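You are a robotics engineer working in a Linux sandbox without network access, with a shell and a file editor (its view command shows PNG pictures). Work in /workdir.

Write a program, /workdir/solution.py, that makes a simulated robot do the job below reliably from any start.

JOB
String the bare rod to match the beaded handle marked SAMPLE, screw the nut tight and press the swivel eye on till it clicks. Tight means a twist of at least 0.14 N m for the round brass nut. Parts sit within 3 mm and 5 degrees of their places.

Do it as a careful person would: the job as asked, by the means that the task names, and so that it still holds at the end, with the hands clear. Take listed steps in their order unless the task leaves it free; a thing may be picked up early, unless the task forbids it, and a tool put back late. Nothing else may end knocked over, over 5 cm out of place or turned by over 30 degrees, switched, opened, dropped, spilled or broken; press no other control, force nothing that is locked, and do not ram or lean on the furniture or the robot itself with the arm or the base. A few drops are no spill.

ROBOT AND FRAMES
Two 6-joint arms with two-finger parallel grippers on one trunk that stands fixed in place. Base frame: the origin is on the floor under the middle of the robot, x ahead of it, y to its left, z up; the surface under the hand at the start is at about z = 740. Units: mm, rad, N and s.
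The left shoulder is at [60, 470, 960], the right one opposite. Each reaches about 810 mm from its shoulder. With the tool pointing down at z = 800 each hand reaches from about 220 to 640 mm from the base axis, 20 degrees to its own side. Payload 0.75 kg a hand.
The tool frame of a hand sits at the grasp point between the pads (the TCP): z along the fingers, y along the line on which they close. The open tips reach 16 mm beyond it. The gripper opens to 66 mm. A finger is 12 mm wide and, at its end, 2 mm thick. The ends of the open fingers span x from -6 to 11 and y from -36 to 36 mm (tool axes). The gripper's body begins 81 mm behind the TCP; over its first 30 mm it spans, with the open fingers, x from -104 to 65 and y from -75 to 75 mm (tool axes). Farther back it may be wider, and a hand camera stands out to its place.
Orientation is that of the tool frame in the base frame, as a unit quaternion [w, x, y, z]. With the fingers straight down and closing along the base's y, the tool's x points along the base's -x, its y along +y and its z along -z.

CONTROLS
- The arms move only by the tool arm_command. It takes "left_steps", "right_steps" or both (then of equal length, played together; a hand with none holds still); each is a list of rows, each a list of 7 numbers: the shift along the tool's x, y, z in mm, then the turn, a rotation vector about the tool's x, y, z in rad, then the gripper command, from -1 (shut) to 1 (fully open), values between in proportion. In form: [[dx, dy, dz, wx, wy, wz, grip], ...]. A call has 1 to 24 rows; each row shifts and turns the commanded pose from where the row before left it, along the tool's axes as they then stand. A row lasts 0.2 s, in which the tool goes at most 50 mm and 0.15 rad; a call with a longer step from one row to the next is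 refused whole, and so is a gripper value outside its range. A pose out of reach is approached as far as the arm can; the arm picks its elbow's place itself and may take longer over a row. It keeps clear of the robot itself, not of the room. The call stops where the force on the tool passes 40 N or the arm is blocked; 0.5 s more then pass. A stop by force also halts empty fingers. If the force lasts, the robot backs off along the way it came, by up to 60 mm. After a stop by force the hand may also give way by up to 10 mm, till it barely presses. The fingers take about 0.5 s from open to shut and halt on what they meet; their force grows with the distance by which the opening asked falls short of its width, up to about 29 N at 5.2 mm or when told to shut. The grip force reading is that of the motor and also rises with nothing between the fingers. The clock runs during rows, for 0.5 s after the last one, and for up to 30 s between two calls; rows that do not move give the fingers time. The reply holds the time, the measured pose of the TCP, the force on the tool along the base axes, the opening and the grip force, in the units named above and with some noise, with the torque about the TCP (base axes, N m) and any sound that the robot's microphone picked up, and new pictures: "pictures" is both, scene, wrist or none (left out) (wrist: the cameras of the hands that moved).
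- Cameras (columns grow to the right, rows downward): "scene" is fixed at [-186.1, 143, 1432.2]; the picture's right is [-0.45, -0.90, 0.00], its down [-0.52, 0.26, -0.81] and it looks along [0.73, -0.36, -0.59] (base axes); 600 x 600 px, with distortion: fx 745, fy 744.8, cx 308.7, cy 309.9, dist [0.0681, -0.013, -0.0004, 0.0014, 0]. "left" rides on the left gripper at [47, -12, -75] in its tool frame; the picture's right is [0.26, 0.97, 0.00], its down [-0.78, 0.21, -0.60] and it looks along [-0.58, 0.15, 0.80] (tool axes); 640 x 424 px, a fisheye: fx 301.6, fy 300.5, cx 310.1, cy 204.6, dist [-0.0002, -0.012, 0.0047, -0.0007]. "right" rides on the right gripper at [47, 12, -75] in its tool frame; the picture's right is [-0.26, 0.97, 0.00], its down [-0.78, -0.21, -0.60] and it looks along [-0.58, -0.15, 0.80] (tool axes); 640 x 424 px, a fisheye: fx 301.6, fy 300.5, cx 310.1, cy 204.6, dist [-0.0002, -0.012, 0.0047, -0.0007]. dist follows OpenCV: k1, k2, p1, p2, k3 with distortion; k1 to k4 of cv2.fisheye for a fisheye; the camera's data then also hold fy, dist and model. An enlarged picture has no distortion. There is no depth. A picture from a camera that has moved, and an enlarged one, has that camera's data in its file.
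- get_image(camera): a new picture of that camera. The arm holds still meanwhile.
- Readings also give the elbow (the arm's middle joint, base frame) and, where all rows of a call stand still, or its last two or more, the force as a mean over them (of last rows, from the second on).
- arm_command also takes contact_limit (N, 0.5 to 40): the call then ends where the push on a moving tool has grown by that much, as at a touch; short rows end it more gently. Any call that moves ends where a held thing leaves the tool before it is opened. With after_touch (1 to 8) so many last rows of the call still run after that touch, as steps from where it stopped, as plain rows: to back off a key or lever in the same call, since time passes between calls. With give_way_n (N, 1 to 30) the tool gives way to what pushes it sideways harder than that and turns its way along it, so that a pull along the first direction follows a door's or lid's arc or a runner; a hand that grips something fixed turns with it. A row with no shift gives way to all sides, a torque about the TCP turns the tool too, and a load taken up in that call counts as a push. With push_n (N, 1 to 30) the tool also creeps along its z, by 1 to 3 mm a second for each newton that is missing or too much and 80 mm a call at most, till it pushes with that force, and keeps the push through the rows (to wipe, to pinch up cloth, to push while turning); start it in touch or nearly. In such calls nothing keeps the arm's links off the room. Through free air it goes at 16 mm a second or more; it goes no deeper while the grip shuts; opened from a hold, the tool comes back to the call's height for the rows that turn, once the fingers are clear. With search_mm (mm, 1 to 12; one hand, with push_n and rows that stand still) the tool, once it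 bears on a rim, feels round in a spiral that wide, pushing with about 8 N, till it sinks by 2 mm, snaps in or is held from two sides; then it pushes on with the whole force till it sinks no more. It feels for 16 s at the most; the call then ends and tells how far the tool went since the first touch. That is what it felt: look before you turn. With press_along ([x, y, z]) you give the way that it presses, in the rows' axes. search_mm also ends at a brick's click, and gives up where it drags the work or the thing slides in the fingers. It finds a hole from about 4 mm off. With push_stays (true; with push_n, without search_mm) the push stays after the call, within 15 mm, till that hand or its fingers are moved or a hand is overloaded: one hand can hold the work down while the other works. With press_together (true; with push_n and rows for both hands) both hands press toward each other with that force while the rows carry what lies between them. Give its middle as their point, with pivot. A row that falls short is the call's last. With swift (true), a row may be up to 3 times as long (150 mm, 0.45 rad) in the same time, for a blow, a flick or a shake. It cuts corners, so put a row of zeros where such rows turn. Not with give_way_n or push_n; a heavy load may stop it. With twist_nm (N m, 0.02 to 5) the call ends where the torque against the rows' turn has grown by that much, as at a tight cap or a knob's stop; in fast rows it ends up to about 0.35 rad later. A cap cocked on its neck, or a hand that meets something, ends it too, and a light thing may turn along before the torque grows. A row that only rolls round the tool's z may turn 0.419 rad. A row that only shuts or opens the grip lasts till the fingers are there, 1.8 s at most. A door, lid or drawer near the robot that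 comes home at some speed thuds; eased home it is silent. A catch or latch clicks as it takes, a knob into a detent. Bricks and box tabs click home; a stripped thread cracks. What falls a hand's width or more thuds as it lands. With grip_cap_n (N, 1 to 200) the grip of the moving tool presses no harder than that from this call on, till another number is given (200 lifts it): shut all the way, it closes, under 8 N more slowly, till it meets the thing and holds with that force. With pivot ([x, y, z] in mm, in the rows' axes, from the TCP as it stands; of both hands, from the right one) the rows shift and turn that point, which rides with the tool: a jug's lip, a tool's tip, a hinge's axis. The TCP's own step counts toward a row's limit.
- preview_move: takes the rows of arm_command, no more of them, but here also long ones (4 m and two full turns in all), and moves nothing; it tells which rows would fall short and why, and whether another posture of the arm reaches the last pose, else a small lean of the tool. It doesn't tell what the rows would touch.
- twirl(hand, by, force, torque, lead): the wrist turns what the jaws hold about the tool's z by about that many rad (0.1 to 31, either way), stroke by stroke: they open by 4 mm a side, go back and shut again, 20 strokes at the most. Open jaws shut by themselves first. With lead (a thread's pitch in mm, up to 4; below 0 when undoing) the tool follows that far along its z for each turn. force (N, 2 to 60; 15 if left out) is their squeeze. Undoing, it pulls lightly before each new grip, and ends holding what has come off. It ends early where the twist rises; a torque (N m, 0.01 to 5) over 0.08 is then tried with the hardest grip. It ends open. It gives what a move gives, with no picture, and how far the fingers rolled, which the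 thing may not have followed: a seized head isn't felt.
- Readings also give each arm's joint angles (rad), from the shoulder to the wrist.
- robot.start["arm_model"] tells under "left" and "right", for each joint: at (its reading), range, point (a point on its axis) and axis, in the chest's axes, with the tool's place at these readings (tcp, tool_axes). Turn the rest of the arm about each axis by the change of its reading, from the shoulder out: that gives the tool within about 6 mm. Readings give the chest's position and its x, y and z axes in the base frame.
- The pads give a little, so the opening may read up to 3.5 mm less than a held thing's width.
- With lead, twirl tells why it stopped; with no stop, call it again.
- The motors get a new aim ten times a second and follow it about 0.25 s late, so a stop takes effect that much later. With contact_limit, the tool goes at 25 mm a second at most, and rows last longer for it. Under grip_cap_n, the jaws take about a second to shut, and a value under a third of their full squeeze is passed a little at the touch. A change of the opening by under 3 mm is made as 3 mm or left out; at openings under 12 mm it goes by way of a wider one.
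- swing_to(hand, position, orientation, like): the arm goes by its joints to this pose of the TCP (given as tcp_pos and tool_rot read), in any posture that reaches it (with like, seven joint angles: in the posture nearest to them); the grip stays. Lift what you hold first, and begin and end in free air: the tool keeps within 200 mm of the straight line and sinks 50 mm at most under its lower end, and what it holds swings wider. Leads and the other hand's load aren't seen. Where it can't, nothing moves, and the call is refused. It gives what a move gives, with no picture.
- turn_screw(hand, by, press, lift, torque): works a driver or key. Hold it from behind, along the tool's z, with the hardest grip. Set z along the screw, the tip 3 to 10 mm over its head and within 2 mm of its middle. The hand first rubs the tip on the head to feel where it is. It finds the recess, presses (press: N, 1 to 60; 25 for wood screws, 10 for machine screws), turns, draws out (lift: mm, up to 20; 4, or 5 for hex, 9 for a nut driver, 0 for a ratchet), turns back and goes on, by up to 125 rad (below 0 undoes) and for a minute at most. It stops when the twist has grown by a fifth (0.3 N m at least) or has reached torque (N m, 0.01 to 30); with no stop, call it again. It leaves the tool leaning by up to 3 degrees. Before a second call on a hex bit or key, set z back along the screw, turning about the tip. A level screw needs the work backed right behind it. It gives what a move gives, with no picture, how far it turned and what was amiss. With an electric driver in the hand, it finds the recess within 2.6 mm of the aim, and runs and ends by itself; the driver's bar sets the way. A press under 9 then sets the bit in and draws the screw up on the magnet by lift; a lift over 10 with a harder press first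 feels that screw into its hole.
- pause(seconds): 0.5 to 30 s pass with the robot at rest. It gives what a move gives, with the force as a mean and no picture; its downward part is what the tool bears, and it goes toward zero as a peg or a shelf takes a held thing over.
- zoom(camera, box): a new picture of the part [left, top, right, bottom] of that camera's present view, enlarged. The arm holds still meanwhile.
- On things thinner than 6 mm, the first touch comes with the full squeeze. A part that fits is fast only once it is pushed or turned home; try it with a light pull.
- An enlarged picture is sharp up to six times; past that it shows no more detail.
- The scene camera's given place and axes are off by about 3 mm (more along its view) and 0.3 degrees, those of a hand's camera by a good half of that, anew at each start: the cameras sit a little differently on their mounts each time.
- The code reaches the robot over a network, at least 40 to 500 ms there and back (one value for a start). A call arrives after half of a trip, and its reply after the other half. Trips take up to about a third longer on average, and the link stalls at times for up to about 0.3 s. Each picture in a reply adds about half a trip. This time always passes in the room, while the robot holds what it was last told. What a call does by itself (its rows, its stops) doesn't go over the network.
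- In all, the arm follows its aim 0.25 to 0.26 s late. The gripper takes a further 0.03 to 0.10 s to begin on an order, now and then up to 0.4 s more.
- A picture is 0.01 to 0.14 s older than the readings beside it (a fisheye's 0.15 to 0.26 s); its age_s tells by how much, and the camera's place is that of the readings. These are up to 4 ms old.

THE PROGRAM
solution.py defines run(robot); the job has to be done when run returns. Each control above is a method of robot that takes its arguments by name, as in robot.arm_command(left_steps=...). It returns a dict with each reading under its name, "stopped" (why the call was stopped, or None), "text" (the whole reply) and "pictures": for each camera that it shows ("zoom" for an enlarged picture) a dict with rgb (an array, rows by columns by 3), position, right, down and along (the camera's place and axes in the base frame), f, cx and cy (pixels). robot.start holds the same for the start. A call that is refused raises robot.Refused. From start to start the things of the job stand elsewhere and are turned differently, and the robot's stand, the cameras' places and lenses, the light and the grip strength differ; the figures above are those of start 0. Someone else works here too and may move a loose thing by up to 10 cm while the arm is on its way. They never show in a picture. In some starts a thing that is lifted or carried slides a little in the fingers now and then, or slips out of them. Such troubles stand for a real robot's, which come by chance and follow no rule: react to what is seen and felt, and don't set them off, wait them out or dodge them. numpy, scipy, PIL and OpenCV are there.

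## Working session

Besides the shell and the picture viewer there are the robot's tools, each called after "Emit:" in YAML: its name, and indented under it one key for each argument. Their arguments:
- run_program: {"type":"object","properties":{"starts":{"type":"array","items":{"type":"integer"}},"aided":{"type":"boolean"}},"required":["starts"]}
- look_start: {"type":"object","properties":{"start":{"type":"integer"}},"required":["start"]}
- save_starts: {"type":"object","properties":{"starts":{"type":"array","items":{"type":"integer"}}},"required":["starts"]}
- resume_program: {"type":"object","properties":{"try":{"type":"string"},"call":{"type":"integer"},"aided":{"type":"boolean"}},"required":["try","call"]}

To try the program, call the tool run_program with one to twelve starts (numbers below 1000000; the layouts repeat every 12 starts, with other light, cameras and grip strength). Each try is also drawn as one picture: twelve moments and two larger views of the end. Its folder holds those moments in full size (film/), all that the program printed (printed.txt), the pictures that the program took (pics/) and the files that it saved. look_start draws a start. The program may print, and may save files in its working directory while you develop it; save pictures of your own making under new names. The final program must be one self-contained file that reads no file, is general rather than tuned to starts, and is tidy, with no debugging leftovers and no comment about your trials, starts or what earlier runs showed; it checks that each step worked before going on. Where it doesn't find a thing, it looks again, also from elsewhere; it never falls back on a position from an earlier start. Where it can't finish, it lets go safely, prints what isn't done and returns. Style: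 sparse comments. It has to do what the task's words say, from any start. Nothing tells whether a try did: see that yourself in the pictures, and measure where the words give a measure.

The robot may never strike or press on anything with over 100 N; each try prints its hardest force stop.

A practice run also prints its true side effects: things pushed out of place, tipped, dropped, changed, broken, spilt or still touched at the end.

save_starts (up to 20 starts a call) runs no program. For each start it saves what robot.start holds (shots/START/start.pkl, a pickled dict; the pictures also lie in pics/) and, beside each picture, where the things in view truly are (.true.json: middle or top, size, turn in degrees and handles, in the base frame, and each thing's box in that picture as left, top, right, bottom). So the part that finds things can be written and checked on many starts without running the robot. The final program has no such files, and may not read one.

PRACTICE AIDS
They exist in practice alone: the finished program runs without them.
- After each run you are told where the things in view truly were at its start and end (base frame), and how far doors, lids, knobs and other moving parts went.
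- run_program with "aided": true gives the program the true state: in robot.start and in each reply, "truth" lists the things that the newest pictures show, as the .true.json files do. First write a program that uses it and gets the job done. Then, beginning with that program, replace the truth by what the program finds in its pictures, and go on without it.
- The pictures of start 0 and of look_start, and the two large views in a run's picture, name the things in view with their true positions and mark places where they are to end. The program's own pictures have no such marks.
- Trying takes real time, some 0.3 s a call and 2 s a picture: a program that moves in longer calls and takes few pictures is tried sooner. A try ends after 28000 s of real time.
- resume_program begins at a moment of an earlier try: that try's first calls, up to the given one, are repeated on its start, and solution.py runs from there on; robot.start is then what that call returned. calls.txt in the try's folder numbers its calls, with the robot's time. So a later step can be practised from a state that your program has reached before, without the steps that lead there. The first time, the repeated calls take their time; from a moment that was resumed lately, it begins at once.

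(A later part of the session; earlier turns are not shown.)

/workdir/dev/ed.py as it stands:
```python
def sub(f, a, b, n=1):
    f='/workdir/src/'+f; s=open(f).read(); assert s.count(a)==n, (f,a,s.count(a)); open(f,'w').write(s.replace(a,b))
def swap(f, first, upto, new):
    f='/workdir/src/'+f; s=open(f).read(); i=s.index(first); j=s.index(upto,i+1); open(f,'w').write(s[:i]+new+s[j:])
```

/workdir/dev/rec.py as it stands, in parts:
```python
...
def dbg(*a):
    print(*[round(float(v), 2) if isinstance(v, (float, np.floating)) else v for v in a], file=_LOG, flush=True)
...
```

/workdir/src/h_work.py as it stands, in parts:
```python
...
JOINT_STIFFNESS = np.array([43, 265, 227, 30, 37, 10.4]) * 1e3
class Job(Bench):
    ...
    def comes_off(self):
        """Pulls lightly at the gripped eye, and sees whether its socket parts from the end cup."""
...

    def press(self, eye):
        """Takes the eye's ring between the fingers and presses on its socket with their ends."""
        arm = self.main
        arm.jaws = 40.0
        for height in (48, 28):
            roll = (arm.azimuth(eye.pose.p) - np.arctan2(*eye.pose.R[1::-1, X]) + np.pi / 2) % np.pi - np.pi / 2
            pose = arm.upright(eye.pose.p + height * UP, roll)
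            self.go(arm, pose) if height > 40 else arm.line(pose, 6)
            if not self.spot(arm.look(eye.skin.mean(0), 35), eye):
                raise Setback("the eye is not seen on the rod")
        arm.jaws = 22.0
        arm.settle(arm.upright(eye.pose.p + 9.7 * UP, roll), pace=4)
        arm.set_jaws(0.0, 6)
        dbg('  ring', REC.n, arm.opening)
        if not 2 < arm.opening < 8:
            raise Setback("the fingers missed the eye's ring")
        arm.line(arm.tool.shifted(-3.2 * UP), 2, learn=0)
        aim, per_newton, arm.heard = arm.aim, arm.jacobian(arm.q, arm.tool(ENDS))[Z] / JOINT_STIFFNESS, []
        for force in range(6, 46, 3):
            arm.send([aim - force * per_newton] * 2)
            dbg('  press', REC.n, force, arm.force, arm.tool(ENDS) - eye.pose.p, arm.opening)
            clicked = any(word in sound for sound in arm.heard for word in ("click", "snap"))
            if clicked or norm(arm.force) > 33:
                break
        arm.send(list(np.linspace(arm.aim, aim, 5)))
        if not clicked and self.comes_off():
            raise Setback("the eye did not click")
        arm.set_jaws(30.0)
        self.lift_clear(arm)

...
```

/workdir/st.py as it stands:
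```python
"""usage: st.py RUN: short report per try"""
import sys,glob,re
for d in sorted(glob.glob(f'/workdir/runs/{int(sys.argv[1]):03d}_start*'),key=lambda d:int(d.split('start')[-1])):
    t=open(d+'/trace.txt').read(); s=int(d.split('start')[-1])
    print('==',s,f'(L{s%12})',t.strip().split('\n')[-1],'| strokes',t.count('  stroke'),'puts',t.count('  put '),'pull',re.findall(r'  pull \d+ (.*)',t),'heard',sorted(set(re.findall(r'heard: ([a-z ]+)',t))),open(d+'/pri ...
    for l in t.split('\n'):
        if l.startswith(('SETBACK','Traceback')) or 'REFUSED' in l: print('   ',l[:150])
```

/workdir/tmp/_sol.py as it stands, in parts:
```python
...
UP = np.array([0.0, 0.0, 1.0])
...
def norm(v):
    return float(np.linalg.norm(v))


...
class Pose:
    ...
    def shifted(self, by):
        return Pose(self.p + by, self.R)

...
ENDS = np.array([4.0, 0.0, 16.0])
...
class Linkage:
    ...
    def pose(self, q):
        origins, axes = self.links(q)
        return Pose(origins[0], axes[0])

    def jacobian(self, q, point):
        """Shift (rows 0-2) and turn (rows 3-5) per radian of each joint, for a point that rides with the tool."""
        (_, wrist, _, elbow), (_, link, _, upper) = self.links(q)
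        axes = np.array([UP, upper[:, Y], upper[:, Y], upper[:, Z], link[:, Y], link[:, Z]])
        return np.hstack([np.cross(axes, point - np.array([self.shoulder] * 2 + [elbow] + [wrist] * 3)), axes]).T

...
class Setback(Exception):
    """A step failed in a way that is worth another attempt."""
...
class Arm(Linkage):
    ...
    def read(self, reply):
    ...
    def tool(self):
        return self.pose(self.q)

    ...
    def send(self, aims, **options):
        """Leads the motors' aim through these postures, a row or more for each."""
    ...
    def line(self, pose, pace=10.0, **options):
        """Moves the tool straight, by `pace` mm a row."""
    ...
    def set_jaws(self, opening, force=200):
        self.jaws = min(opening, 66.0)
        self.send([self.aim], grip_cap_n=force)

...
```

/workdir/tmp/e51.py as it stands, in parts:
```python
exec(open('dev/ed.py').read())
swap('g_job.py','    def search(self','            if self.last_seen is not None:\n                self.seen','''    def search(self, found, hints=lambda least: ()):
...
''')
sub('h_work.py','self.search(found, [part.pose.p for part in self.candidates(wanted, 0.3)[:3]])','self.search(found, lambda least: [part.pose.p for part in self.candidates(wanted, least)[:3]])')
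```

```bash
cd /workdir && ls runs/032_start52 | grep -v "^job" | tr '\n' ' '; echo; for d in runs/03[12]_*; do echo "$(basename $d | cut -c1-3,10-) $(grep '  press' $d/trace.txt | sed -n '1p;$p' | sed -E 's/  press [0-9]+ ([0-9]+) \[[^]]*\] (\[[^]]*\]).*/\1 \2/' | tr '\n' ' ')"; done; sed -n '/spot 648/,$p' runs/032_start52/trace.txt | cut -c1-140 | head -8
```

```text
calls.txt film film.png log.pkl pics printed.txt solution.py trace.txt 
03126 6 [-0.47 -0.42  8.42] 24 [-1.7  -2.33  4.76] 
03130 6 [-1.25 -1.4   7.44] 18 [-2.07 -3.74  5.6 ] 
03131 6 [0.48 0.61 5.74] 12 [-0.38  0.17  4.99] 
03132 6 [ 2.53  0.29 10.86] 30 [ 0.01 -2.58  6.11] 
03133 6 [ 1.02 -0.66  8.5 ] 24 [ 0.67 -2.66  4.99] 
03134 6 [-0.78 -1.2   8.36] 27 [-1.64 -2.88  5.73] 
03135 6 [1.   0.14 6.25] 15 [ 0.43 -0.41  5.08] 
03136 6 [2.11 0.82 6.01] 15 [0.78 0.26 4.94] 
03137 
03140 6 [-3.46 -0.42 10.58] 27 [-4.02 -2.78  4.54] 
03146 6 [0.69 0.24 6.44] 12 [ 0.03 -0.24  5.72] 
03147 6 [-1.85 -0.78  6.62] 27 [-3.44 -1.89  4.79] 
03248 6 [0.51 0.5  5.66] 12 [0.37 0.61 4.56] 
03249 6 [-2.04 -0.11  8.9 ] 24 [-3.3  -2.98  5.68] 
03250 6 [ 1.2   0.93 10.99] 30 [-2.06 -2.49  4.28] 
03251 
03252 6 [ 0.76 -1.08  8.15] 27 [-1.18 -4.31  4.88] 
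03253 6 [ 2.38 -2.65  8.5 ] 9 [ 0.3  -2.92  5.02] 
03254 6 [-1.23 -3.51  7.48] 18 [-1.4  -4.96  5.56] 
03255 6 [ 0.83 -0.73 12.59] 27 [-1.97 -1.84  5.75] 
03256 6 [-1.19 -2.96  8.92] 27 [-2.73 -3.57  5.25] 
03257 6 [1.08 0.54 6.24] 18 [ 0.73 -0.53  5.06] 
03258 6 [-0.84 -0.46 10.93] 30 [-1.67 -1.51  5.24] 
03259 6 [-0.84  0.67 12.66] 21 [-3.15 -0.56  6.18] 
  spot 648 brass eye 0.83 0.91 [ 0.23 -0.23 -0.08] [0. 0. 1.]
   settle [-0.96  0.41 -6.08] [6.6 6.  3.5]
   settle [-1.11  0.43 -1.31] [-10.9 -10.4  -4.2]
   settle [ 0.72 -0.17 -0.41] [0.6 1.4 1.8]
  ring 652 4.8
  press 654 6 [3.5 3.4 3.4] [ 0.76 -1.08  8.15] 4.8
  press 655 9 [-9.8 -9.1 -0.4] [-0.26 -2.92  8.18] 4.8
  press 656 12 [-3.6 -3.7  4. ] [-0.45 -2.81  6.71] 4.8
```

View /workdir/runs/032_start52/film.png

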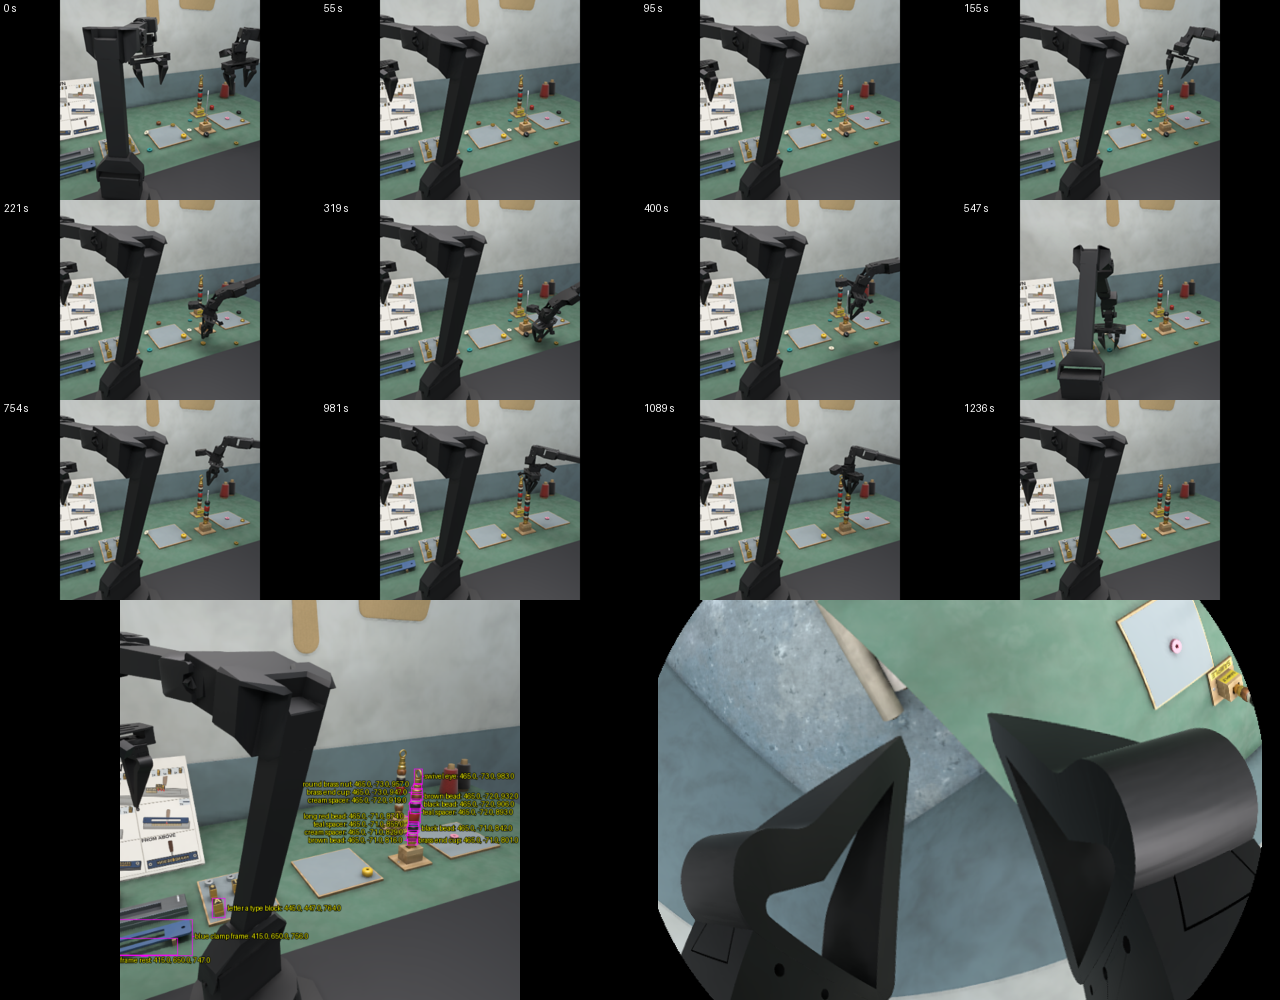

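```bash
cd /workdir && cat > tmp/e52.py <<'EOF'
exec(open('dev/ed.py').read())
swap('h_work.py','        arm.line(arm.tool.shifted(-3.2 * UP), 2, learn=0)','        arm.set_jaws(30.0)','''        arm.line(arm.tool.shifted(-3.2 * UP), 2, learn=0)
        if not self.push_home(eye) and self.comes_off():
            raise Setback("the eye did not click")
''')
sub('h_work.py','    def press(self, eye):','''    def push_home(self, eye):
        """Pushes straight down, harder and harder; returns whether a click was heard."""
        arm = self.main
        aim, aside, arm.heard = arm.aim, np.zeros(2), []
        J = arm.jacobian(arm.q, arm.tool(ENDS))
        per_newton = J[:3] / JOINT_STIFFNESS
        per_mm = np.linalg.solve(per_newton[:2] @ J[:2].T, per_newton[:2])
        for force in range(6, 46, 3):
            aside = np.clip(aside + 0.6 * (eye.pose.p - arm.tool(ENDS))[:2], -6, 6)
            arm.send([aim - force * per_newton[Z] + aside @ per_mm] * 2)
            dbg('  press', REC.n, force, arm.force, arm.tool(ENDS) - eye.pose.p, arm.opening, aside)
            clicked = any(word in sound for sound in arm.heard for word in ("click", "snap"))
            if clicked or norm(arm.force) > 33:
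                break
        arm.send(list(np.linspace(arm.aim, aim + aside @ per_mm / 2, 5)))
        dbg('  eased', arm.tool(ENDS) - eye.pose.p)
        return clicked

    def press(self, eye):''')
EOF
grep -q push_home src/h_work.py || python3 tmp/e52.py; ./mk.sh && rm -rf tmp/src_033 && cp -r src tmp/src_033; sed -n '/def push_home/,/# -- setbacks/p' src/h_work.py | tail -22
```

```text
        """Takes the eye's ring between the fingers and presses on its socket with their ends."""
        arm = self.main
        arm.jaws = 40.0
        for height in (48, 28):
            roll = (arm.azimuth(eye.pose.p) - np.arctan2(*eye.pose.R[1::-1, X]) + np.pi / 2) % np.pi - np.pi / 2
            pose = arm.upright(eye.pose.p + height * UP, roll)
            self.go(arm, pose) if height > 40 else arm.line(pose, 6)
            if not self.spot(arm.look(eye.skin.mean(0), 35), eye):
                raise Setback("the eye is not seen on the rod")
        arm.jaws = 22.0
        arm.settle(arm.upright(eye.pose.p + 9.7 * UP, roll), pace=4)
        arm.set_jaws(0.0, 6)
        dbg('  ring', REC.n, arm.opening)
        if not 2 < arm.opening < 8:
            raise Setback("the fingers missed the eye's ring")
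        arm.line(arm.tool.shifted(-3.2 * UP), 2, learn=0)
        if not self.push_home(eye) and self.comes_off():
            raise Setback("the eye did not click")
        arm.set_jaws(30.0)
        self.lift_clear(arm)

    # -- setbacks
```

Emit:
run_program:
  starts: [60,61,62,63,64,65,66,67,68,69,70,71]

```text
start 60: the program ran to its end; ended at 1212 s after 548 calls; force stops 0; side effects: none; picture: runs/033_start60/film.png
truly, at the start (base frame, mm): brass end cup middle [644.0, -267.0, 746.0], turned -97.0 degrees; brown bead middle [392.0, -328.0, 749.0], turned 155.0 degrees; cream spacer middle [551.0, -338.0, 744.0], turned 40.0 degrees; black bead middle [630.0, -212.0, 749.0], turned 133.0 degrees; teal spacer middle [294.0, -385.0, 744.0], turned -106.0 degrees; long red bead middle [591.0, -464.0, 763.0], turned -78.0 degrees; teal spacer middle [259.0, -186.0, 744.0], turned -104.0 degrees; black bead middle [537.0, -635.0, 749.0], turned -150.0 degrees; cream spacer middle [516.0, -129.0, 752.0], turned -31.0 degrees; brown bead middle [444.0, -400.0, 757.0], turned -37.0 degrees; brass end cup middle [455.0, -525.0, 754.0], turned 90.0 degrees; round brass nut middle [574.0, -259.0, 744.0], turned -22.0 degrees; swivel eye middle [573.0, 78.0, 746.0], turned 134.0 degrees; letter e type block middle [445.0, 143.0, 764.0], turned -90.0 degrees; yellow bead middle [470.0, -132.0, 757.0], turned 88.0 degrees; bare handle rod middle [465.0, -270.0, 860.0], turned -90.0 degrees
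truly, at the end (base frame, mm): brass end cup middle [465.0, -270.0, 801.0], turned -142.0 degrees; brown bead middle [465.0, -270.0, 816.0], turned -162.0 degrees; cream spacer middle [465.0, -270.0, 829.0], turned 126.0 degrees; black bead middle [465.0, -270.0, 906.0], turned 119.0 degrees; teal spacer middle [465.0, -270.0, 855.0], turned -61.0 degrees; long red bead middle [465.0, -270.0, 874.0], turned -52.0 degrees; teal spacer middle [465.0, -270.0, 893.0], turned 4.0 degrees; black bead middle [465.0, -269.0, 842.0], turned -106.0 degrees; cream spacer middle [465.0, -270.0, 919.0], turned -48.0 degrees; brown bead middle [465.0, -270.0, 932.0], turned -21.0 degrees; brass end cup middle [465.0, -270.0, 947.0], turned 118.0 degrees; round brass nut middle [465.0, -270.0, 957.0], turned -130.0 degrees; swivel eye middle [465.0, -270.0, 983.0], turned 73.0 degrees; blue clamp frame middle [415.0, 450.0, 756.0], turned -90.0 degrees; frame rest middle [415.0, 450.0, 747.0], turned -90.0 degrees; pink spacer middle [515.0, -465.0, 752.0], turned 90.0 degrees

start 61: the program ran to its end; ended at 1175 s after 620 calls; force stops 0; side effects: none; picture: runs/033_start61/film.png
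truly, at the start (base frame, mm): brass end cup middle [283.0, 138.0, 746.0], turned 96.0 degrees; brown bead middle [533.0, -166.0, 749.0], turned 23.0 degrees; cream spacer middle [303.0, 80.0, 744.0], turned -96.0 degrees; black bead middle [559.0, -70.0, 749.0], turned -55.0 degrees; teal spacer middle [439.0, -155.0, 744.0], turned -41.0 degrees; long red bead middle [584.0, 72.0, 763.0], turned 175.0 degrees; teal spacer middle [517.0, 134.0, 752.0], turned 145.0 degrees; black bead middle [370.0, -233.0, 757.0], turned 0.0 degrees; cream spacer middle [357.0, 81.0, 744.0], turned -58.0 degrees; brown bead middle [365.0, -100.0, 749.0], turned -101.0 degrees; brass end cup middle [395.0, -352.0, 754.0], turned 91.0 degrees; round brass nut middle [498.0, -418.0, 744.0], turned -89.0 degrees; swivel eye middle [408.0, -12.0, 746.0], turned 95.0 degrees; bare handle rod middle [465.0, -70.0, 860.0], turned -90.0 degrees; pink spacer middle [454.0, -291.0, 752.0], turned 91.0 degrees; bead board middle [454.0, -291.0, 744.0], turned -89.0 degrees
truly, at the end (base frame, mm): brass end cup middle [465.0, -69.0, 801.0], turned 72.0 degrees; brown bead middle [465.0, -70.0, 932.0], turned 16.0 degrees; cream spacer middle [465.0, -70.0, 829.0], turned -153.0 degrees; black bead middle [465.0, -70.0, 906.0], turned -58.0 degrees; teal spacer middle [465.0, -70.0, 855.0], turned -96.0 degrees; long red bead middle [465.0, -70.0, 874.0], turned 47.0 degrees; teal spacer middle [465.0, -70.0, 893.0], turned 20.0 degrees; black bead middle [465.0, -70.0, 842.0], turned 70.0 degrees; cream spacer middle [465.0, -70.0, 919.0], turned -77.0 degrees; brown bead middle [465.0, -70.0, 816.0], turned -153.0 degrees; brass end cup middle [465.0, -70.0, 947.0], turned -79.0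 degrees; round brass nut middle [465.0, -70.0, 957.0], turned -145.0 degrees; swivel eye middle [465.0, -70.0, 983.0], turned 180.0 degrees; blue clamp frame middle [415.0, 650.0, 756.0], turned -90.0 degrees; frame rest middle [415.0, 650.0, 747.0], turned -90.0 degrees; letter a type block middle [445.0, 447.0, 764.0], turned -90.0 degrees

start 62: the program ran to its end; ended at 959 s after 494 calls; force stops 0; side effects: none; picture: runs/033_start62/film.png
truly, at the start (base frame, mm): brass end cup middle [343.0, 77.0, 746.0], turned 125.0 degrees; brown bead middle [280.0, -179.0, 749.0], turned -138.0 degrees; cream spacer middle [599.0, -13.0, 752.0], turned 162.0 degrees; black bead middle [342.0, -168.0, 749.0], turned -20.0 degrees; teal spacer middle [553.0, -36.0, 750.0], turned 98.0 degrees; long red bead middle [477.0, -74.0, 755.0], turned -153.0 degrees; teal spacer middle [649.0, -118.0, 744.0], turned 97.0 degrees; black bead middle [730.0, -302.0, 749.0], turned 12.0 degrees; cream spacer middle [391.0, -213.0, 744.0], turned 14.0 degrees; brown bead middle [402.0, 155.0, 749.0], turned 11.0 degrees; brass end cup middle [456.0, -440.0, 754.0], turned 89.0 degrees; round brass nut middle [600.0, -165.0, 744.0], turned -104.0 degrees; swivel eye middle [466.0, -219.0, 749.0], turned 165.0 degrees; bare handle rod middle [465.0, -170.0, 860.0], turned -90.0 degrees; yellow bead middle [486.0, 7.0, 757.0], turned 83.0 degrees; letter e type block middle [445.0, 243.0, 764.0], turned -90.0 degrees
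truly, at the end (base frame, mm): brass end cup middle [465.0, -170.0, 801.0], turned 101.0 degrees; brown bead middle [465.0, -170.0, 816.0], turned 143.0 degrees; cream spacer middle [465.0, -170.0, 919.0], turned -140.0 degrees; black bead middle [465.0, -170.0, 842.0], turned -22.0 degrees; teal spacer middle [465.0, -170.0, 855.0], turned -71.0 degrees; long red bead middle [465.0, -170.0, 874.0], turned -89.0 degrees; teal spacer middle [465.0, -170.0, 893.0], turned 140.0 degrees; black bead middle [465.0, -170.0, 906.0], turned -42.0 degrees; cream spacer middle [465.0, -170.0, 829.0], turned 158.0 degrees; brown bead middle [465.0, -170.0, 932.0], turned -57.0 degrees; brass end cup middle [465.0, -170.0, 947.0], turned 118.0 degrees; round brass nut middle [465.0, -170.0, 957.0], turned -122.0 degrees; swivel eye middle [465.0, -170.0, 983.0], turned 174.0 degrees; blue clamp frame middle [415.0, 550.0, 756.0], turned -90.0 degrees; frame rest middle [415.0, 550.0, 747.0], turned -90.0 degrees; type holder middle [553.0, 550.0, 758.0], turned -90.0 degrees

start 63: the program ran to its end; ended at 966 s after 545 calls; force stops 0; side effects: none; picture: runs/033_start63/film.png
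truly, at the start (base frame, mm): brass end cup middle [309.0, 0.0, 750.0], turned -15.0 degrees; brown bead middle [543.0, -201.0, 749.0], turned -6.0 degrees; cream spacer middle [451.0, -50.0, 752.0], turned 100.0 degrees; black bead middle [592.0, -85.0, 749.0], turned 4.0 degrees; teal spacer middle [354.0, -477.0, 744.0], turned -9.0 degrees; long red bead middle [530.0, -429.0, 763.0], turned 63.0 degrees; teal spacer middle [391.0, -202.0, 744.0], turned -71.0 degrees; black bead middle [344.0, -265.0, 749.0], turned -117.0 degrees; cream spacer middle [680.0, -408.0, 744.0], turned 48.0 degrees; brown bead middle [675.0, -150.0, 749.0], turned 76.0 degrees; brass end cup middle [455.0, -425.0, 754.0], turned 90.0 degrees; round brass nut middle [488.0, -506.0, 744.0], turned 12.0 degrees; swivel eye middle [345.0, 163.0, 746.0], turned -15.0 degrees; bare handle rod middle [465.0, -170.0, 860.0], turned -90.0 degrees; yellow bead middle [356.0, -61.0, 757.0], turned 100.0 degrees; bead board middle [405.0, 8.0, 744.0], turned -80.0 degrees
truly, at the end (base frame, mm): brass end cup middle [465.0, -170.0, 801.0], turned -60.0 degrees; brown bead middle [465.0, -170.0, 932.0], turned -24.0 degrees; cream spacer middle [465.0, -170.0, 919.0], turned 74.0 degrees; black bead middle [465.0, -170.0, 906.0], turned -87.0 degrees; teal spacer middle [465.0, -170.0, 855.0], turned -68.0 degrees; long red bead middle [465.0, -170.0, 874.0], turned 128.0 degrees; teal spacer middle [465.0, -170.0, 893.0], turned -124.0 degrees; black bead middle [465.0, -171.0, 842.0], turned -178.0 degrees; cream spacer middle [465.0, -171.0, 829.0], turned 110.0 degrees; brown bead middle [465.0, -170.0, 816.0], turned 136.0 degrees; brass end cup middle [465.0, -170.0, 947.0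], turned 85.0 degrees; round brass nut middle [465.0, -170.0, 957.0], turned -10.0 degrees; swivel eye middle [465.0, -170.0, 983.0], turned 57.0 degrees; blue clamp frame middle [415.0, 550.0, 756.0], turned -90.0 degrees; frame rest middle [415.0, 550.0, 747.0], turned -90.0 degrees; type holder middle [553.0, 550.0, 758.0], turned -90.0 degrees

start 64: the program ran to its end; ended at 1076 s after 662 calls; force stops 0; side effects: none; picture: runs/033_start64/film.png
truly, at the start (base frame, mm): brass end cup middle [572.0, 72.0, 754.0], turned 160.0 degrees; brown bead middle [548.0, -139.0, 749.0], turned 154.0 degrees; cream spacer middle [561.0, 233.0, 750.0], turned -105.0 degrees; black bead middle [414.0, -41.0, 752.0], turned -86.0 degrees; teal spacer middle [597.0, -57.0, 744.0], turned 138.0 degrees; long red bead middle [681.0, -280.0, 755.0], turned -70.0 degrees; teal spacer middle [420.0, 269.0, 744.0], turned 158.0 degrees; black bead middle [557.0, -396.0, 749.0], turned -108.0 degrees; cream spacer middle [498.0, 8.0, 744.0], turned 87.0 degrees; brown bead middle [636.0, 131.0, 749.0], turned -96.0 degrees; brass end cup middle [455.0, -325.0, 754.0], turned 90.0 degrees; round brass nut middle [298.0, -131.0, 744.0], turned 38.0 degrees; swivel eye middle [252.0, 68.0, 746.0], turned 103.0 degrees; bare handle rod middle [465.0, -70.0, 860.0], turned -90.0 degrees; yellow bead middle [441.0, 77.0, 757.0], turned 91.0 degrees; letter e type block middle [445.0, 343.0, 764.0], turned -90.0 degrees
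truly, at the end (base frame, mm): brass end cup middle [465.0, -70.0, 801.0], turned 113.0 degrees; brown bead middle [465.0, -70.0, 816.0], turned 47.0 degrees; cream spacer middle [466.0, -70.0, 919.0], turned 156.0 degrees; black bead middle [466.0, -70.0, 906.0], turned -19.0 degrees; teal spacer middle [465.0, -70.0, 855.0], turned 110.0 degrees; long red bead middle [466.0, -70.0, 874.0], turned -25.0 degrees; teal spacer middle [465.0, -70.0, 893.0], turned 103.0 degrees; black bead middle [466.0, -70.0, 842.0], turned -134.0 degrees; cream spacer middle [465.0, -70.0, 829.0], turned -16.0 degrees; brown bead middle [465.0, -70.0, 932.0], turned 129.0 degrees; brass end cup middle [465.0, -70.0, 947.0], turned 47.0 degrees; round brass nut middle [465.0, -70.0, 957.0], turned -88.0 degrees; swivel eye middle [465.0, -70.0, 983.0], turned -180.0 degrees; blue clamp frame middle [415.0, 650.0, 756.0], turned -90.0 degrees; frame rest middle [415.0, 650.0, 747.0], turned -90.0 degrees; letter a type block middle [445.0, 447.0, 764.0], turned -90.0 degrees

start 65: the program ran to its end; ended at 850 s after 494 calls; force stops 0; side effects: none; picture: runs/033_start65/film.png
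truly, at the start (base frame, mm): brass end cup middle [550.0, -27.0, 754.0], turned -160.0 degrees; brown bead middle [572.0, -237.0, 749.0], turned 175.0 degrees; cream spacer middle [572.0, -333.0, 744.0], turned -179.0 degrees; black bead middle [682.0, -195.0, 749.0], turned 81.0 degrees; teal spacer middle [294.0, -385.0, 744.0], turned -86.0 degrees; long red bead middle [308.0, -491.0, 755.0], turned 32.0 degrees; teal spacer middle [458.0, -52.0, 752.0], turned -109.0 degrees; black bead middle [570.0, -601.0, 753.0], turned 32.0 degrees; cream spacer middle [663.0, -459.0, 744.0], turned -44.0 degrees; brown bead middle [349.0, -194.0, 749.0], turned -149.0 degrees; brass end cup middle [451.0, -570.0, 754.0], turned 94.0 degrees; round brass nut middle [403.0, -328.0, 744.0], turned -80.0 degrees; swivel eye middle [361.0, 23.0, 746.0], turned -96.0 degrees; letter e type block middle [445.0, 143.0, 764.0], turned -90.0 degrees; letter m type block middle [445.0, 195.0, 764.0], turned -90.0 degrees; letter d type block middle [505.0, 143.0, 764.0], turned -90.0 degrees
truly, at the end (base frame, mm): brass end cup middle [465.0, -270.0, 801.0], turned 135.0 degrees; brown bead middle [465.0, -270.0, 932.0], turned 76.0 degrees; cream spacer middle [465.0, -270.0, 829.0], turned 22.0 degrees; black bead middle [465.0, -270.0, 906.0], turned 104.0 degrees; teal spacer middle [465.0, -270.0, 855.0], turned -26.0 degrees; long red bead middle [465.0, -270.0, 874.0], turned 0.0 degrees; teal spacer middle [465.0, -270.0, 893.0], turned -138.0 degrees; black bead middle [465.0, -270.0, 842.0], turned 105.0 degrees; cream spacer middle [465.0, -270.0, 919.0], turned -45.0 degrees; brown bead middle [465.0, -270.0, 816.0], turned -168.0 degrees; brass end cup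 middle [465.0, -270.0, 947.0], turned 129.0 degrees; round brass nut middle [465.0, -270.0, 957.0], turned 80.0 degrees; swivel eye middle [465.0, -270.0, 983.0], turned 64.0 degrees; blue clamp frame middle [415.0, 450.0, 756.0], turned -90.0 degrees; frame rest middle [415.0, 450.0, 747.0], turned -90.0 degrees; pink spacer middle [507.0, -506.0, 752.0], turned 94.0 degrees

start 66: the program ran to its end; ended at 1097 s after 554 calls; force stops 0; side effects: none; picture: runs/033_start66/film.png
truly, at the start (base frame, mm): brass end cup middle [578.0, 161.0, 754.0], turned -4.0 degrees; brown bead middle [517.0, -210.0, 757.0], turned 16.0 degrees; cream spacer middle [549.0, -139.0, 744.0], turned -34.0 degrees; black bead middle [284.0, 132.0, 749.0], turned -126.0 degrees; teal spacer middle [486.0, -375.0, 752.0], turned -96.0 degrees; long red bead middle [334.0, 42.0, 755.0], turned 11.0 degrees; teal spacer middle [499.0, 233.0, 750.0], turned -101.0 degrees; black bead middle [628.0, -290.0, 749.0], turned 110.0 degrees; cream spacer middle [589.0, -61.0, 744.0], turned 162.0 degrees; brown bead middle [482.0, -151.0, 749.0], turned 176.0 degrees; brass end cup middle [398.0, -344.0, 754.0], turned 85.0 degrees; round brass nut middle [393.0, -102.0, 744.0], turned 109.0 degrees; swivel eye middle [312.0, -18.0, 746.0], turned -152.0 degrees; yellow bead middle [460.0, 84.0, 757.0], turned 79.0 degrees; bare handle rod middle [465.0, -70.0, 860.0], turned -90.0 degrees; letter e type block middle [445.0, 343.0, 764.0], turned -90.0 degrees
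truly, at the end (base frame, mm): brass end cup middle [465.0, -70.0, 801.0], turned -108.0 degrees; brown bead middle [465.0, -70.0, 932.0], turned -5.0 degrees; cream spacer middle [465.0, -70.0, 829.0], turned -42.0 degrees; black bead middle [465.0, -70.0, 906.0], turned -174.0 degrees; teal spacer middle [465.0, -69.0, 855.0], turned -5.0 degrees; long red bead middle [465.0, -70.0, 874.0], turned 9.0 degrees; teal spacer middle [465.0, -70.0, 893.0], turned -32.0 degrees; black bead middle [465.0, -69.0, 842.0], turned 137.0 degrees; cream spacer middle [466.0, -69.0, 919.0], turned 165.0 degrees; brown bead middle [465.0, -70.0, 816.0], turned 61.0 degrees; brass end cup middle [465.0, -70.0, 947.0], turned 26.0 degrees; round brass nut middle [465.0, -70.0, 957.0], turned 169.0 degrees; swivel eye middle [465.0, -70.0, 983.0], turned 100.0 degrees; blue clamp frame middle [415.0, 650.0, 756.0], turned -90.0 degrees; frame rest middle [415.0, 650.0, 747.0], turned -90.0 degrees; letter a type block middle [445.0, 447.0, 764.0], turned -90.0 degrees

start 67: the program ran to its end; ended at 1013 s after 529 calls; force stops 0; side effects: none; picture: runs/033_start67/film.png
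truly, at the start (base frame, mm): brass end cup middle [379.0, 47.0, 746.0], turned -176.0 degrees; brown bead middle [526.0, -205.0, 749.0], turned 107.0 degrees; cream spacer middle [614.0, -424.0, 744.0], turned 14.0 degrees; black bead middle [573.0, -173.0, 753.0], turned 59.0 degrees; teal spacer middle [424.0, -370.0, 744.0], turned 9.0 degrees; long red bead middle [550.0, -345.0, 755.0], turned 116.0 degrees; teal spacer middle [606.0, -243.0, 744.0], turned -177.0 degrees; black bead middle [544.0, -279.0, 749.0], turned 106.0 degrees; cream spacer middle [357.0, -276.0, 744.0], turned -104.0 degrees; brown bead middle [644.0, -113.0, 749.0], turned -6.0 degrees; brass end cup middle [409.0, -583.0, 754.0], turned 93.0 degrees; round brass nut middle [482.0, -366.0, 744.0], turned 152.0 degrees; swivel eye middle [548.0, 76.0, 746.0], turned 158.0 degrees; bare handle rod middle [465.0, -270.0, 860.0], turned -90.0 degrees; letter e type block middle [445.0, 143.0, 764.0], turned -90.0 degrees; letter m type block middle [445.0, 195.0, 764.0], turned -90.0 degrees
truly, at the end (base frame, mm): brass end cup middle [465.0, -270.0, 801.0], turned 98.0 degrees; brown bead middle [465.0, -270.0, 816.0], turned 137.0 degrees; cream spacer middle [465.0, -270.0, 919.0], turned -143.0 degrees; black bead middle [465.0, -270.0, 906.0], turned -130.0 degrees; teal spacer middle [465.0, -270.0, 855.0], turned 81.0 degrees; long red bead middle [465.0, -270.0, 874.0], turned 100.0 degrees; teal spacer middle [465.0, -270.0, 893.0], turned 127.0 degrees; black bead middle [465.0, -270.0, 842.0], turned 70.0 degrees; cream spacer middle [465.0, -270.0, 829.0], turned -94.0 degrees; brown bead middle [465.0, -270.0, 932.0], turned 46.0 degrees; brass end cup middle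 [465.0, -269.0, 947.0], turned 132.0 degrees; round brass nut middle [465.0, -270.0, 957.0], turned -95.0 degrees; swivel eye middle [465.0, -270.0, 983.0], turned 57.0 degrees; pink spacer middle [466.0, -520.0, 752.0], turned 93.0 degrees; blue clamp frame middle [415.0, 450.0, 756.0], turned -90.0 degrees; bead board middle [466.0, -520.0, 744.0], turned -87.0 degrees

start 68: the program ran to its end; ended at 1044 s after 595 calls; force stops 0; side effects: none; picture: runs/033_start68/film.png
truly, at the start (base frame, mm): brass end cup middle [553.0, 157.0, 746.0], turned -76.0 degrees; brown bead middle [588.0, -386.0, 757.0], turned -138.0 degrees; cream spacer middle [552.0, 20.0, 752.0], turned 73.0 degrees; black bead middle [636.0, -199.0, 752.0], turned 99.0 degrees; teal spacer middle [645.0, -427.0, 744.0], turned -48.0 degrees; long red bead middle [316.0, -427.0, 755.0], turned 9.0 degrees; teal spacer middle [609.0, -56.0, 744.0], turned -91.0 degrees; black bead middle [364.0, -327.0, 749.0], turned -90.0 degrees; cream spacer middle [720.0, -323.0, 744.0], turned 131.0 degrees; brown bead middle [483.0, -54.0, 757.0], turned 125.0 degrees; brass end cup middle [455.0, -425.0, 754.0], turned 90.0 degrees; round brass nut middle [601.0, -282.0, 752.0], turned 107.0 degrees; swivel eye middle [475.0, -220.0, 750.0], turned -29.0 degrees; bare handle rod middle [465.0, -170.0, 860.0], turned -90.0 degrees; yellow bead middle [410.0, -68.0, 757.0], turned 75.0 degrees; letter e type block middle [445.0, 243.0, 764.0], turned -90.0 degrees
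truly, at the end (base frame, mm): brass end cup middle [465.0, -170.0, 801.0], turned -155.0 degrees; brown bead middle [465.0, -169.0, 816.0], turned -105.0 degrees; cream spacer middle [465.0, -170.0, 919.0], turned 115.0 degrees; black bead middle [465.0, -170.0, 906.0], turned 7.0 degrees; teal spacer middle [465.0, -170.0, 855.0], turned -27.0 degrees; long red bead middle [465.0, -170.0, 874.0], turned -57.0 degrees; teal spacer middle [465.0, -170.0, 893.0], turned -172.0 degrees; black bead middle [465.0, -170.0, 842.0], turned -168.0 degrees; cream spacer middle [465.0, -169.0, 829.0], turned 93.0 degrees; brown bead middle [465.0, -170.0, 932.0], turned 111.0 degrees; brass end cup middle [465.0, -170.0, 947.0], turned 113.0 degrees; round brass nut middle [465.0, -170.0, 957.0], turned -35.0 degrees; swivel eye middle [465.0, -170.0, 983.0], turned -151.0 degrees; blue clamp frame middle [415.0, 550.0, 756.0], turned -90.0 degrees; frame rest middle [415.0, 550.0, 747.0], turned -90.0 degrees; type holder middle [552.0, 550.0, 758.0], turned -90.0 degrees

start 69: the program ran to its end; ended at 1084 s after 555 calls; force stops 0; side effects: none; picture: runs/033_start69/film.png
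truly, at the start (base frame, mm): brass end cup middle [596.0, 126.0, 746.0], turned 145.0 degrees; brown bead middle [318.0, -259.0, 749.0], turned -100.0 degrees; cream spacer middle [510.0, -231.0, 749.0], turned -89.0 degrees; black bead middle [364.0, -233.0, 749.0], turned -98.0 degrees; teal spacer middle [574.0, -566.0, 744.0], turned -107.0 degrees; long red bead middle [540.0, -10.0, 763.0], turned -174.0 degrees; teal spacer middle [341.0, 81.0, 744.0], turned -129.0 degrees; black bead middle [616.0, -504.0, 753.0], turned -116.0 degrees; cream spacer middle [342.0, -171.0, 744.0], turned -20.0 degrees; brown bead middle [691.0, -173.0, 749.0], turned -82.0 degrees; brass end cup middle [461.0, -474.0, 754.0], turned 91.0 degrees; round brass nut middle [319.0, -420.0, 744.0], turned 136.0 degrees; swivel eye middle [601.0, -176.0, 746.0], turned -2.0 degrees; letter e type block middle [445.0, 193.0, 764.0], turned -90.0 degrees; letter m type block middle [445.0, 245.0, 764.0], turned -90.0 degrees; yellow bead middle [462.0, -76.0, 757.0], turned 89.0 degrees
truly, at the end (base frame, mm): brass end cup middle [465.0, -220.0, 801.0], turned 42.0 degrees; brown bead middle [465.0, -219.0, 816.0], turned -161.0 degrees; cream spacer middle [465.0, -220.0, 829.0], turned -81.0 degrees; black bead middle [465.0, -220.0, 842.0], turned -26.0 degrees; teal spacer middle [465.0, -219.0, 855.0], turned -60.0 degrees; long red bead middle [465.0, -220.0, 874.0], turned 131.0 degrees; teal spacer middle [465.0, -219.0, 893.0], turned -165.0 degrees; black bead middle [465.0, -220.0, 906.0], turned -110.0 degrees; cream spacer middle [465.0, -220.0, 919.0], turned -41.0 degrees; brown bead middle [465.0, -220.0, 932.0], turned -132.0 degrees; brass end cup middle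 [465.0, -220.0, 947.0], turned 123.0 degrees; round brass nut middle [465.0, -220.0, 957.0], turned 61.0 degrees; swivel eye middle [465.0, -220.0, 983.0], turned -171.0 degrees; blue clamp frame middle [415.0, 500.0, 756.0], turned -90.0 degrees; frame rest middle [415.0, 500.0, 747.0], turned -90.0 degrees; type holder middle [552.0, 500.0, 758.0], turned -90.0 degrees

start 70: the program ran to its end; ended at 1678 s after 717 calls; force stops 0; side effects: none; picture: runs/033_start70/film.png
truly, at the start (base frame, mm): brass end cup middle [254.0, -28.0, 746.0], turned 43.0 degrees; brown bead middle [718.0, -404.0, 749.0], turned 34.0 degrees; cream spacer middle [358.0, -109.0, 744.0], turned -9.0 degrees; black bead middle [420.0, 173.0, 749.0], turned 163.0 degrees; teal spacer middle [399.0, -509.0, 744.0], turned 104.0 degrees; long red bead middle [547.0, -133.0, 755.0], turned 91.0 degrees; teal spacer middle [361.0, -191.0, 744.0], turned 179.0 degrees; black bead middle [595.0, -263.0, 749.0], turned 139.0 degrees; cream spacer middle [427.0, -243.0, 752.0], turned 26.0 degrees; brown bead middle [358.0, 94.0, 749.0], turned 152.0 degrees; brass end cup middle [349.0, -361.0, 754.0], turned 86.0 degrees; round brass nut middle [375.0, -37.0, 744.0], turned -125.0 degrees; swivel eye middle [650.0, -91.0, 746.0], turned 175.0 degrees; bare handle rod middle [465.0, -170.0, 860.0], turned -90.0 degrees; pink spacer middle [412.0, -305.0, 752.0], turned 86.0 degrees; bead board middle [412.0, -305.0, 744.0], turned -94.0 degrees
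truly, at the end (base frame, mm): brass end cup middle [465.0, -170.0, 801.0], turned 2.0 degrees; brown bead middle [465.0, -170.0, 932.0], turned 20.0 degrees; cream spacer middle [465.0, -170.0, 919.0], turned -59.0 degrees; black bead middle [465.0, -170.0, 906.0], turned 76.0 degrees; teal spacer middle [465.0, -170.0, 855.0], turned -136.0 degrees; long red bead middle [465.0, -170.0, 874.0], turned 94.0 degrees; teal spacer middle [465.0, -170.0, 893.0], turned 138.0 degrees; black bead middle [465.0, -170.0, 842.0], turned 57.0 degrees; cream spacer middle [465.0, -171.0, 829.0], turned 58.0 degrees; brown bead middle [465.0, -170.0, 816.0], turned 113.0 degrees; brass end cup middle [465.0, -170.0, 947.0], turned 10.0 degrees; round brass nut middle [465.0, -170.0, 957.0], turned 153.0 degrees; swivel eye middle [465.0, -170.0, 983.0], turned -169.0 degrees; blue clamp frame middle [415.0, 550.0, 756.0], turned -90.0 degrees; frame rest middle [415.0, 550.0, 747.0], turned -90.0 degrees; type holder middle [553.0, 550.0, 758.0], turned -90.0 degrees

start 71: the program ran to its end; ended at 835 s after 491 calls; force stops 0; side effects: none; picture: runs/033_start71/film.png
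truly, at the start (base frame, mm): brass end cup middle [357.0, 85.0, 746.0], turned -94.0 degrees; brown bead middle [278.0, -401.0, 749.0], turned -117.0 degrees; cream spacer middle [541.0, -269.0, 744.0], turned -62.0 degrees; black bead middle [482.0, -322.0, 753.0], turned -70.0 degrees; teal spacer middle [598.0, -266.0, 744.0], turned 35.0 degrees; long red bead middle [502.0, -130.0, 763.0], turned 69.0 degrees; teal spacer middle [364.0, 20.0, 752.0], turned -152.0 degrees; black bead middle [553.0, -345.0, 749.0], turned 144.0 degrees; cream spacer middle [555.0, -625.0, 744.0], turned 142.0 degrees; brown bead middle [657.0, -172.0, 749.0], turned -156.0 degrees; brass end cup middle [475.0, -546.0, 754.0], turned 87.0 degrees; round brass nut middle [534.0, -217.0, 744.0], turned -60.0 degrees; swivel eye middle [653.0, -229.0, 746.0], turned 98.0 degrees; letter e type block middle [445.0, 143.0, 764.0], turned -90.0 degrees; bare handle rod middle [465.0, -270.0, 860.0], turned -90.0 degrees; bead board middle [430.0, -62.0, 744.0], turned -91.0 degrees
truly, at the end (base frame, mm): brass end cup middle [465.0, -270.0, 801.0], turned -157.0 degrees; brown bead middle [465.0, -270.0, 816.0], turned -53.0 degrees; cream spacer middle [465.0, -271.0, 919.0], turned -108.0 degrees; black bead middle [465.0, -271.0, 906.0], turned 61.0 degrees; teal spacer middle [465.0, -271.0, 855.0], turned -24.0 degrees; long red bead middle [465.0, -271.0, 874.0], turned 55.0 degrees; teal spacer middle [465.0, -271.0, 893.0], turned 170.0 degrees; black bead middle [465.0, -270.0, 842.0], turned 135.0 degrees; cream spacer middle [465.0, -270.0, 829.0], turned 177.0 degrees; brown bead middle [465.0, -271.0, 932.0], turned -82.0 degrees; brass end cup middle [465.0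, -271.0, 947.0], turned 122.0 degrees; round brass nut middle [465.0, -270.0, 957.0], turned -77.0 degrees; swivel eye middle [465.0, -270.0, 983.0], turned 48.0 degrees; blue clamp frame middle [415.0, 450.0, 756.0], turned -90.0 degrees; frame rest middle [415.0, 450.0, 747.0], turned -90.0 degrees; type board middle [505.0, 705.0, 744.0], turned -90.0 degrees
```

```bash
cd /workdir; python3 st.py 33 | cut -c1-130; for d in runs/033_*; do echo "$(basename $d | cut -c10-) $(grep '  press' $d/trace.txt | sed -n '1p;$p' | sed -E 's/  press [0-9]+ ([0-9]+) \[[^]]*\] (\[[^]]*\]).*/\1 \2/' | tr '\n' ' ') $(grep '  stroke' $d/trace.txt | grep stopped | awk '{printf "%s ", $3}')"; done
```

```text
== 60 (L0) real 2239.17 cpu 186.3 | strokes 10 puts 1 pull [] heard ['snap'] 
    SETBACK 69 the brown bead is not where it was
    SETBACK 477 there is no room to take the brass eye
== 61 (L1) real 2407.62 cpu 249.4 | strokes 10 puts 2 pull [] heard ['snap', 'thud'] 
    SETBACK 40 the brass cup is not where it was
== 62 (L2) real 2099.95 cpu 213.67 | strokes 10 puts 0 pull [] heard ['snap', 'thud'] 
== 63 (L3) real 2090.61 cpu 189.78 | strokes 10 puts 1 pull [] heard ['snap'] 
== 64 (L4) real 2138.81 cpu 146.98 | strokes 10 puts 5 pull [] heard ['snap', 'thud'] 
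    SETBACK 99 the brown bead is not where it was
    SETBACK 410 the fingers did not get down to the brown bead
== 65 (L5) real 1930.25 cpu 167.93 | strokes 10 puts 0 pull [] heard ['snap', 'thud'] 
== 66 (L6) real 2222.81 cpu 151.89 | strokes 10 puts 2 pull [] heard ['snap', 'thud'] 
== 67 (L7) real 2119.53 cpu 193.12 | strokes 10 puts 1 pull [] heard ['snap'] 
    SETBACK 43 the brass cup is not where it was
== 68 (L8) real 2052.42 cpu 152.58 | strokes 10 puts 2 pull [] heard ['snap', 'thud'] 
    SETBACK 300 the black bead did not go onto the rod
== 69 (L9) real 2042.14 cpu 168.14 | strokes 10 puts 1 pull [] heard ['snap', 'thud'] 
    SETBACK 252 the fingers did not get down to the teal spacer
    SETBACK 355 the fingers did not get down to the brown bead
    SETBACK 416 the brass nut is not where it was
== 70 (L10) real 2938.19 cpu 494.09 | strokes 10 puts 1 pull [] heard ['snap'] 
    SETBACK 127 the brass cup is not where it was
    SETBACK 418 the black bead is not where it was
    SETBACK 498 the brown bead is not where it was
== 71 (L11) real 1934.47 cpu 175.52 | strokes 10 puts 0 pull [] heard ['snap'] 
60 6 [1.78 0.81 6.45] 15 [-0.25 -0.97  5.42]  0.1 0.23 0.2 
61 6 [-0.72  0.16  7.83] 24 [-0.37 -1.31  5.86]  0.1 0.23 0.2 
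62 6 [1.2  0.6  5.95] 12 [ 0.3  -1.15  4.84]  0.1 0.23 0.2 
63 6 [-1.07 -0.27  6.62] 15 [-0.08 -0.13  5.62]  0.1 0.23 0.2 
64 6 [-1.34 -1.11  9.78] 24 [-1.31 -0.07  4.43]  0.1 0.23 0.2 
65 6 [-1.01  0.96  5.95] 15 [-0.56 -0.02  4.6 ]  0.1 0.23 0.2 
66 6 [-3.12 -3.69 13.26] 21 [-0.41 -0.17 10.43]  0.1 0.23 0.2 
67 6 [1.32 0.08 6.69] 15 [ 0.15 -0.53  5.56]  0.1 0.23 0.2 
68 6 [0.16 0.03 6.49] 12 [-0.03 -0.62  5.57]  0.1 0.23 0.2 
69 6 [ 0.41  1.15 11.12] 12 [-0.89 -0.64  5.32]  0.1 0.23 0.2 
70 6 [-0.75 -0.11  9.98] 27 [-0.66 -0.93  5.5 ]  0.1 0.23 0.2 
71 6 [-0.56 -1.35  9.59] 24 [-0.04 -0.47  5.16]  0.1 0.23 0.2 
```

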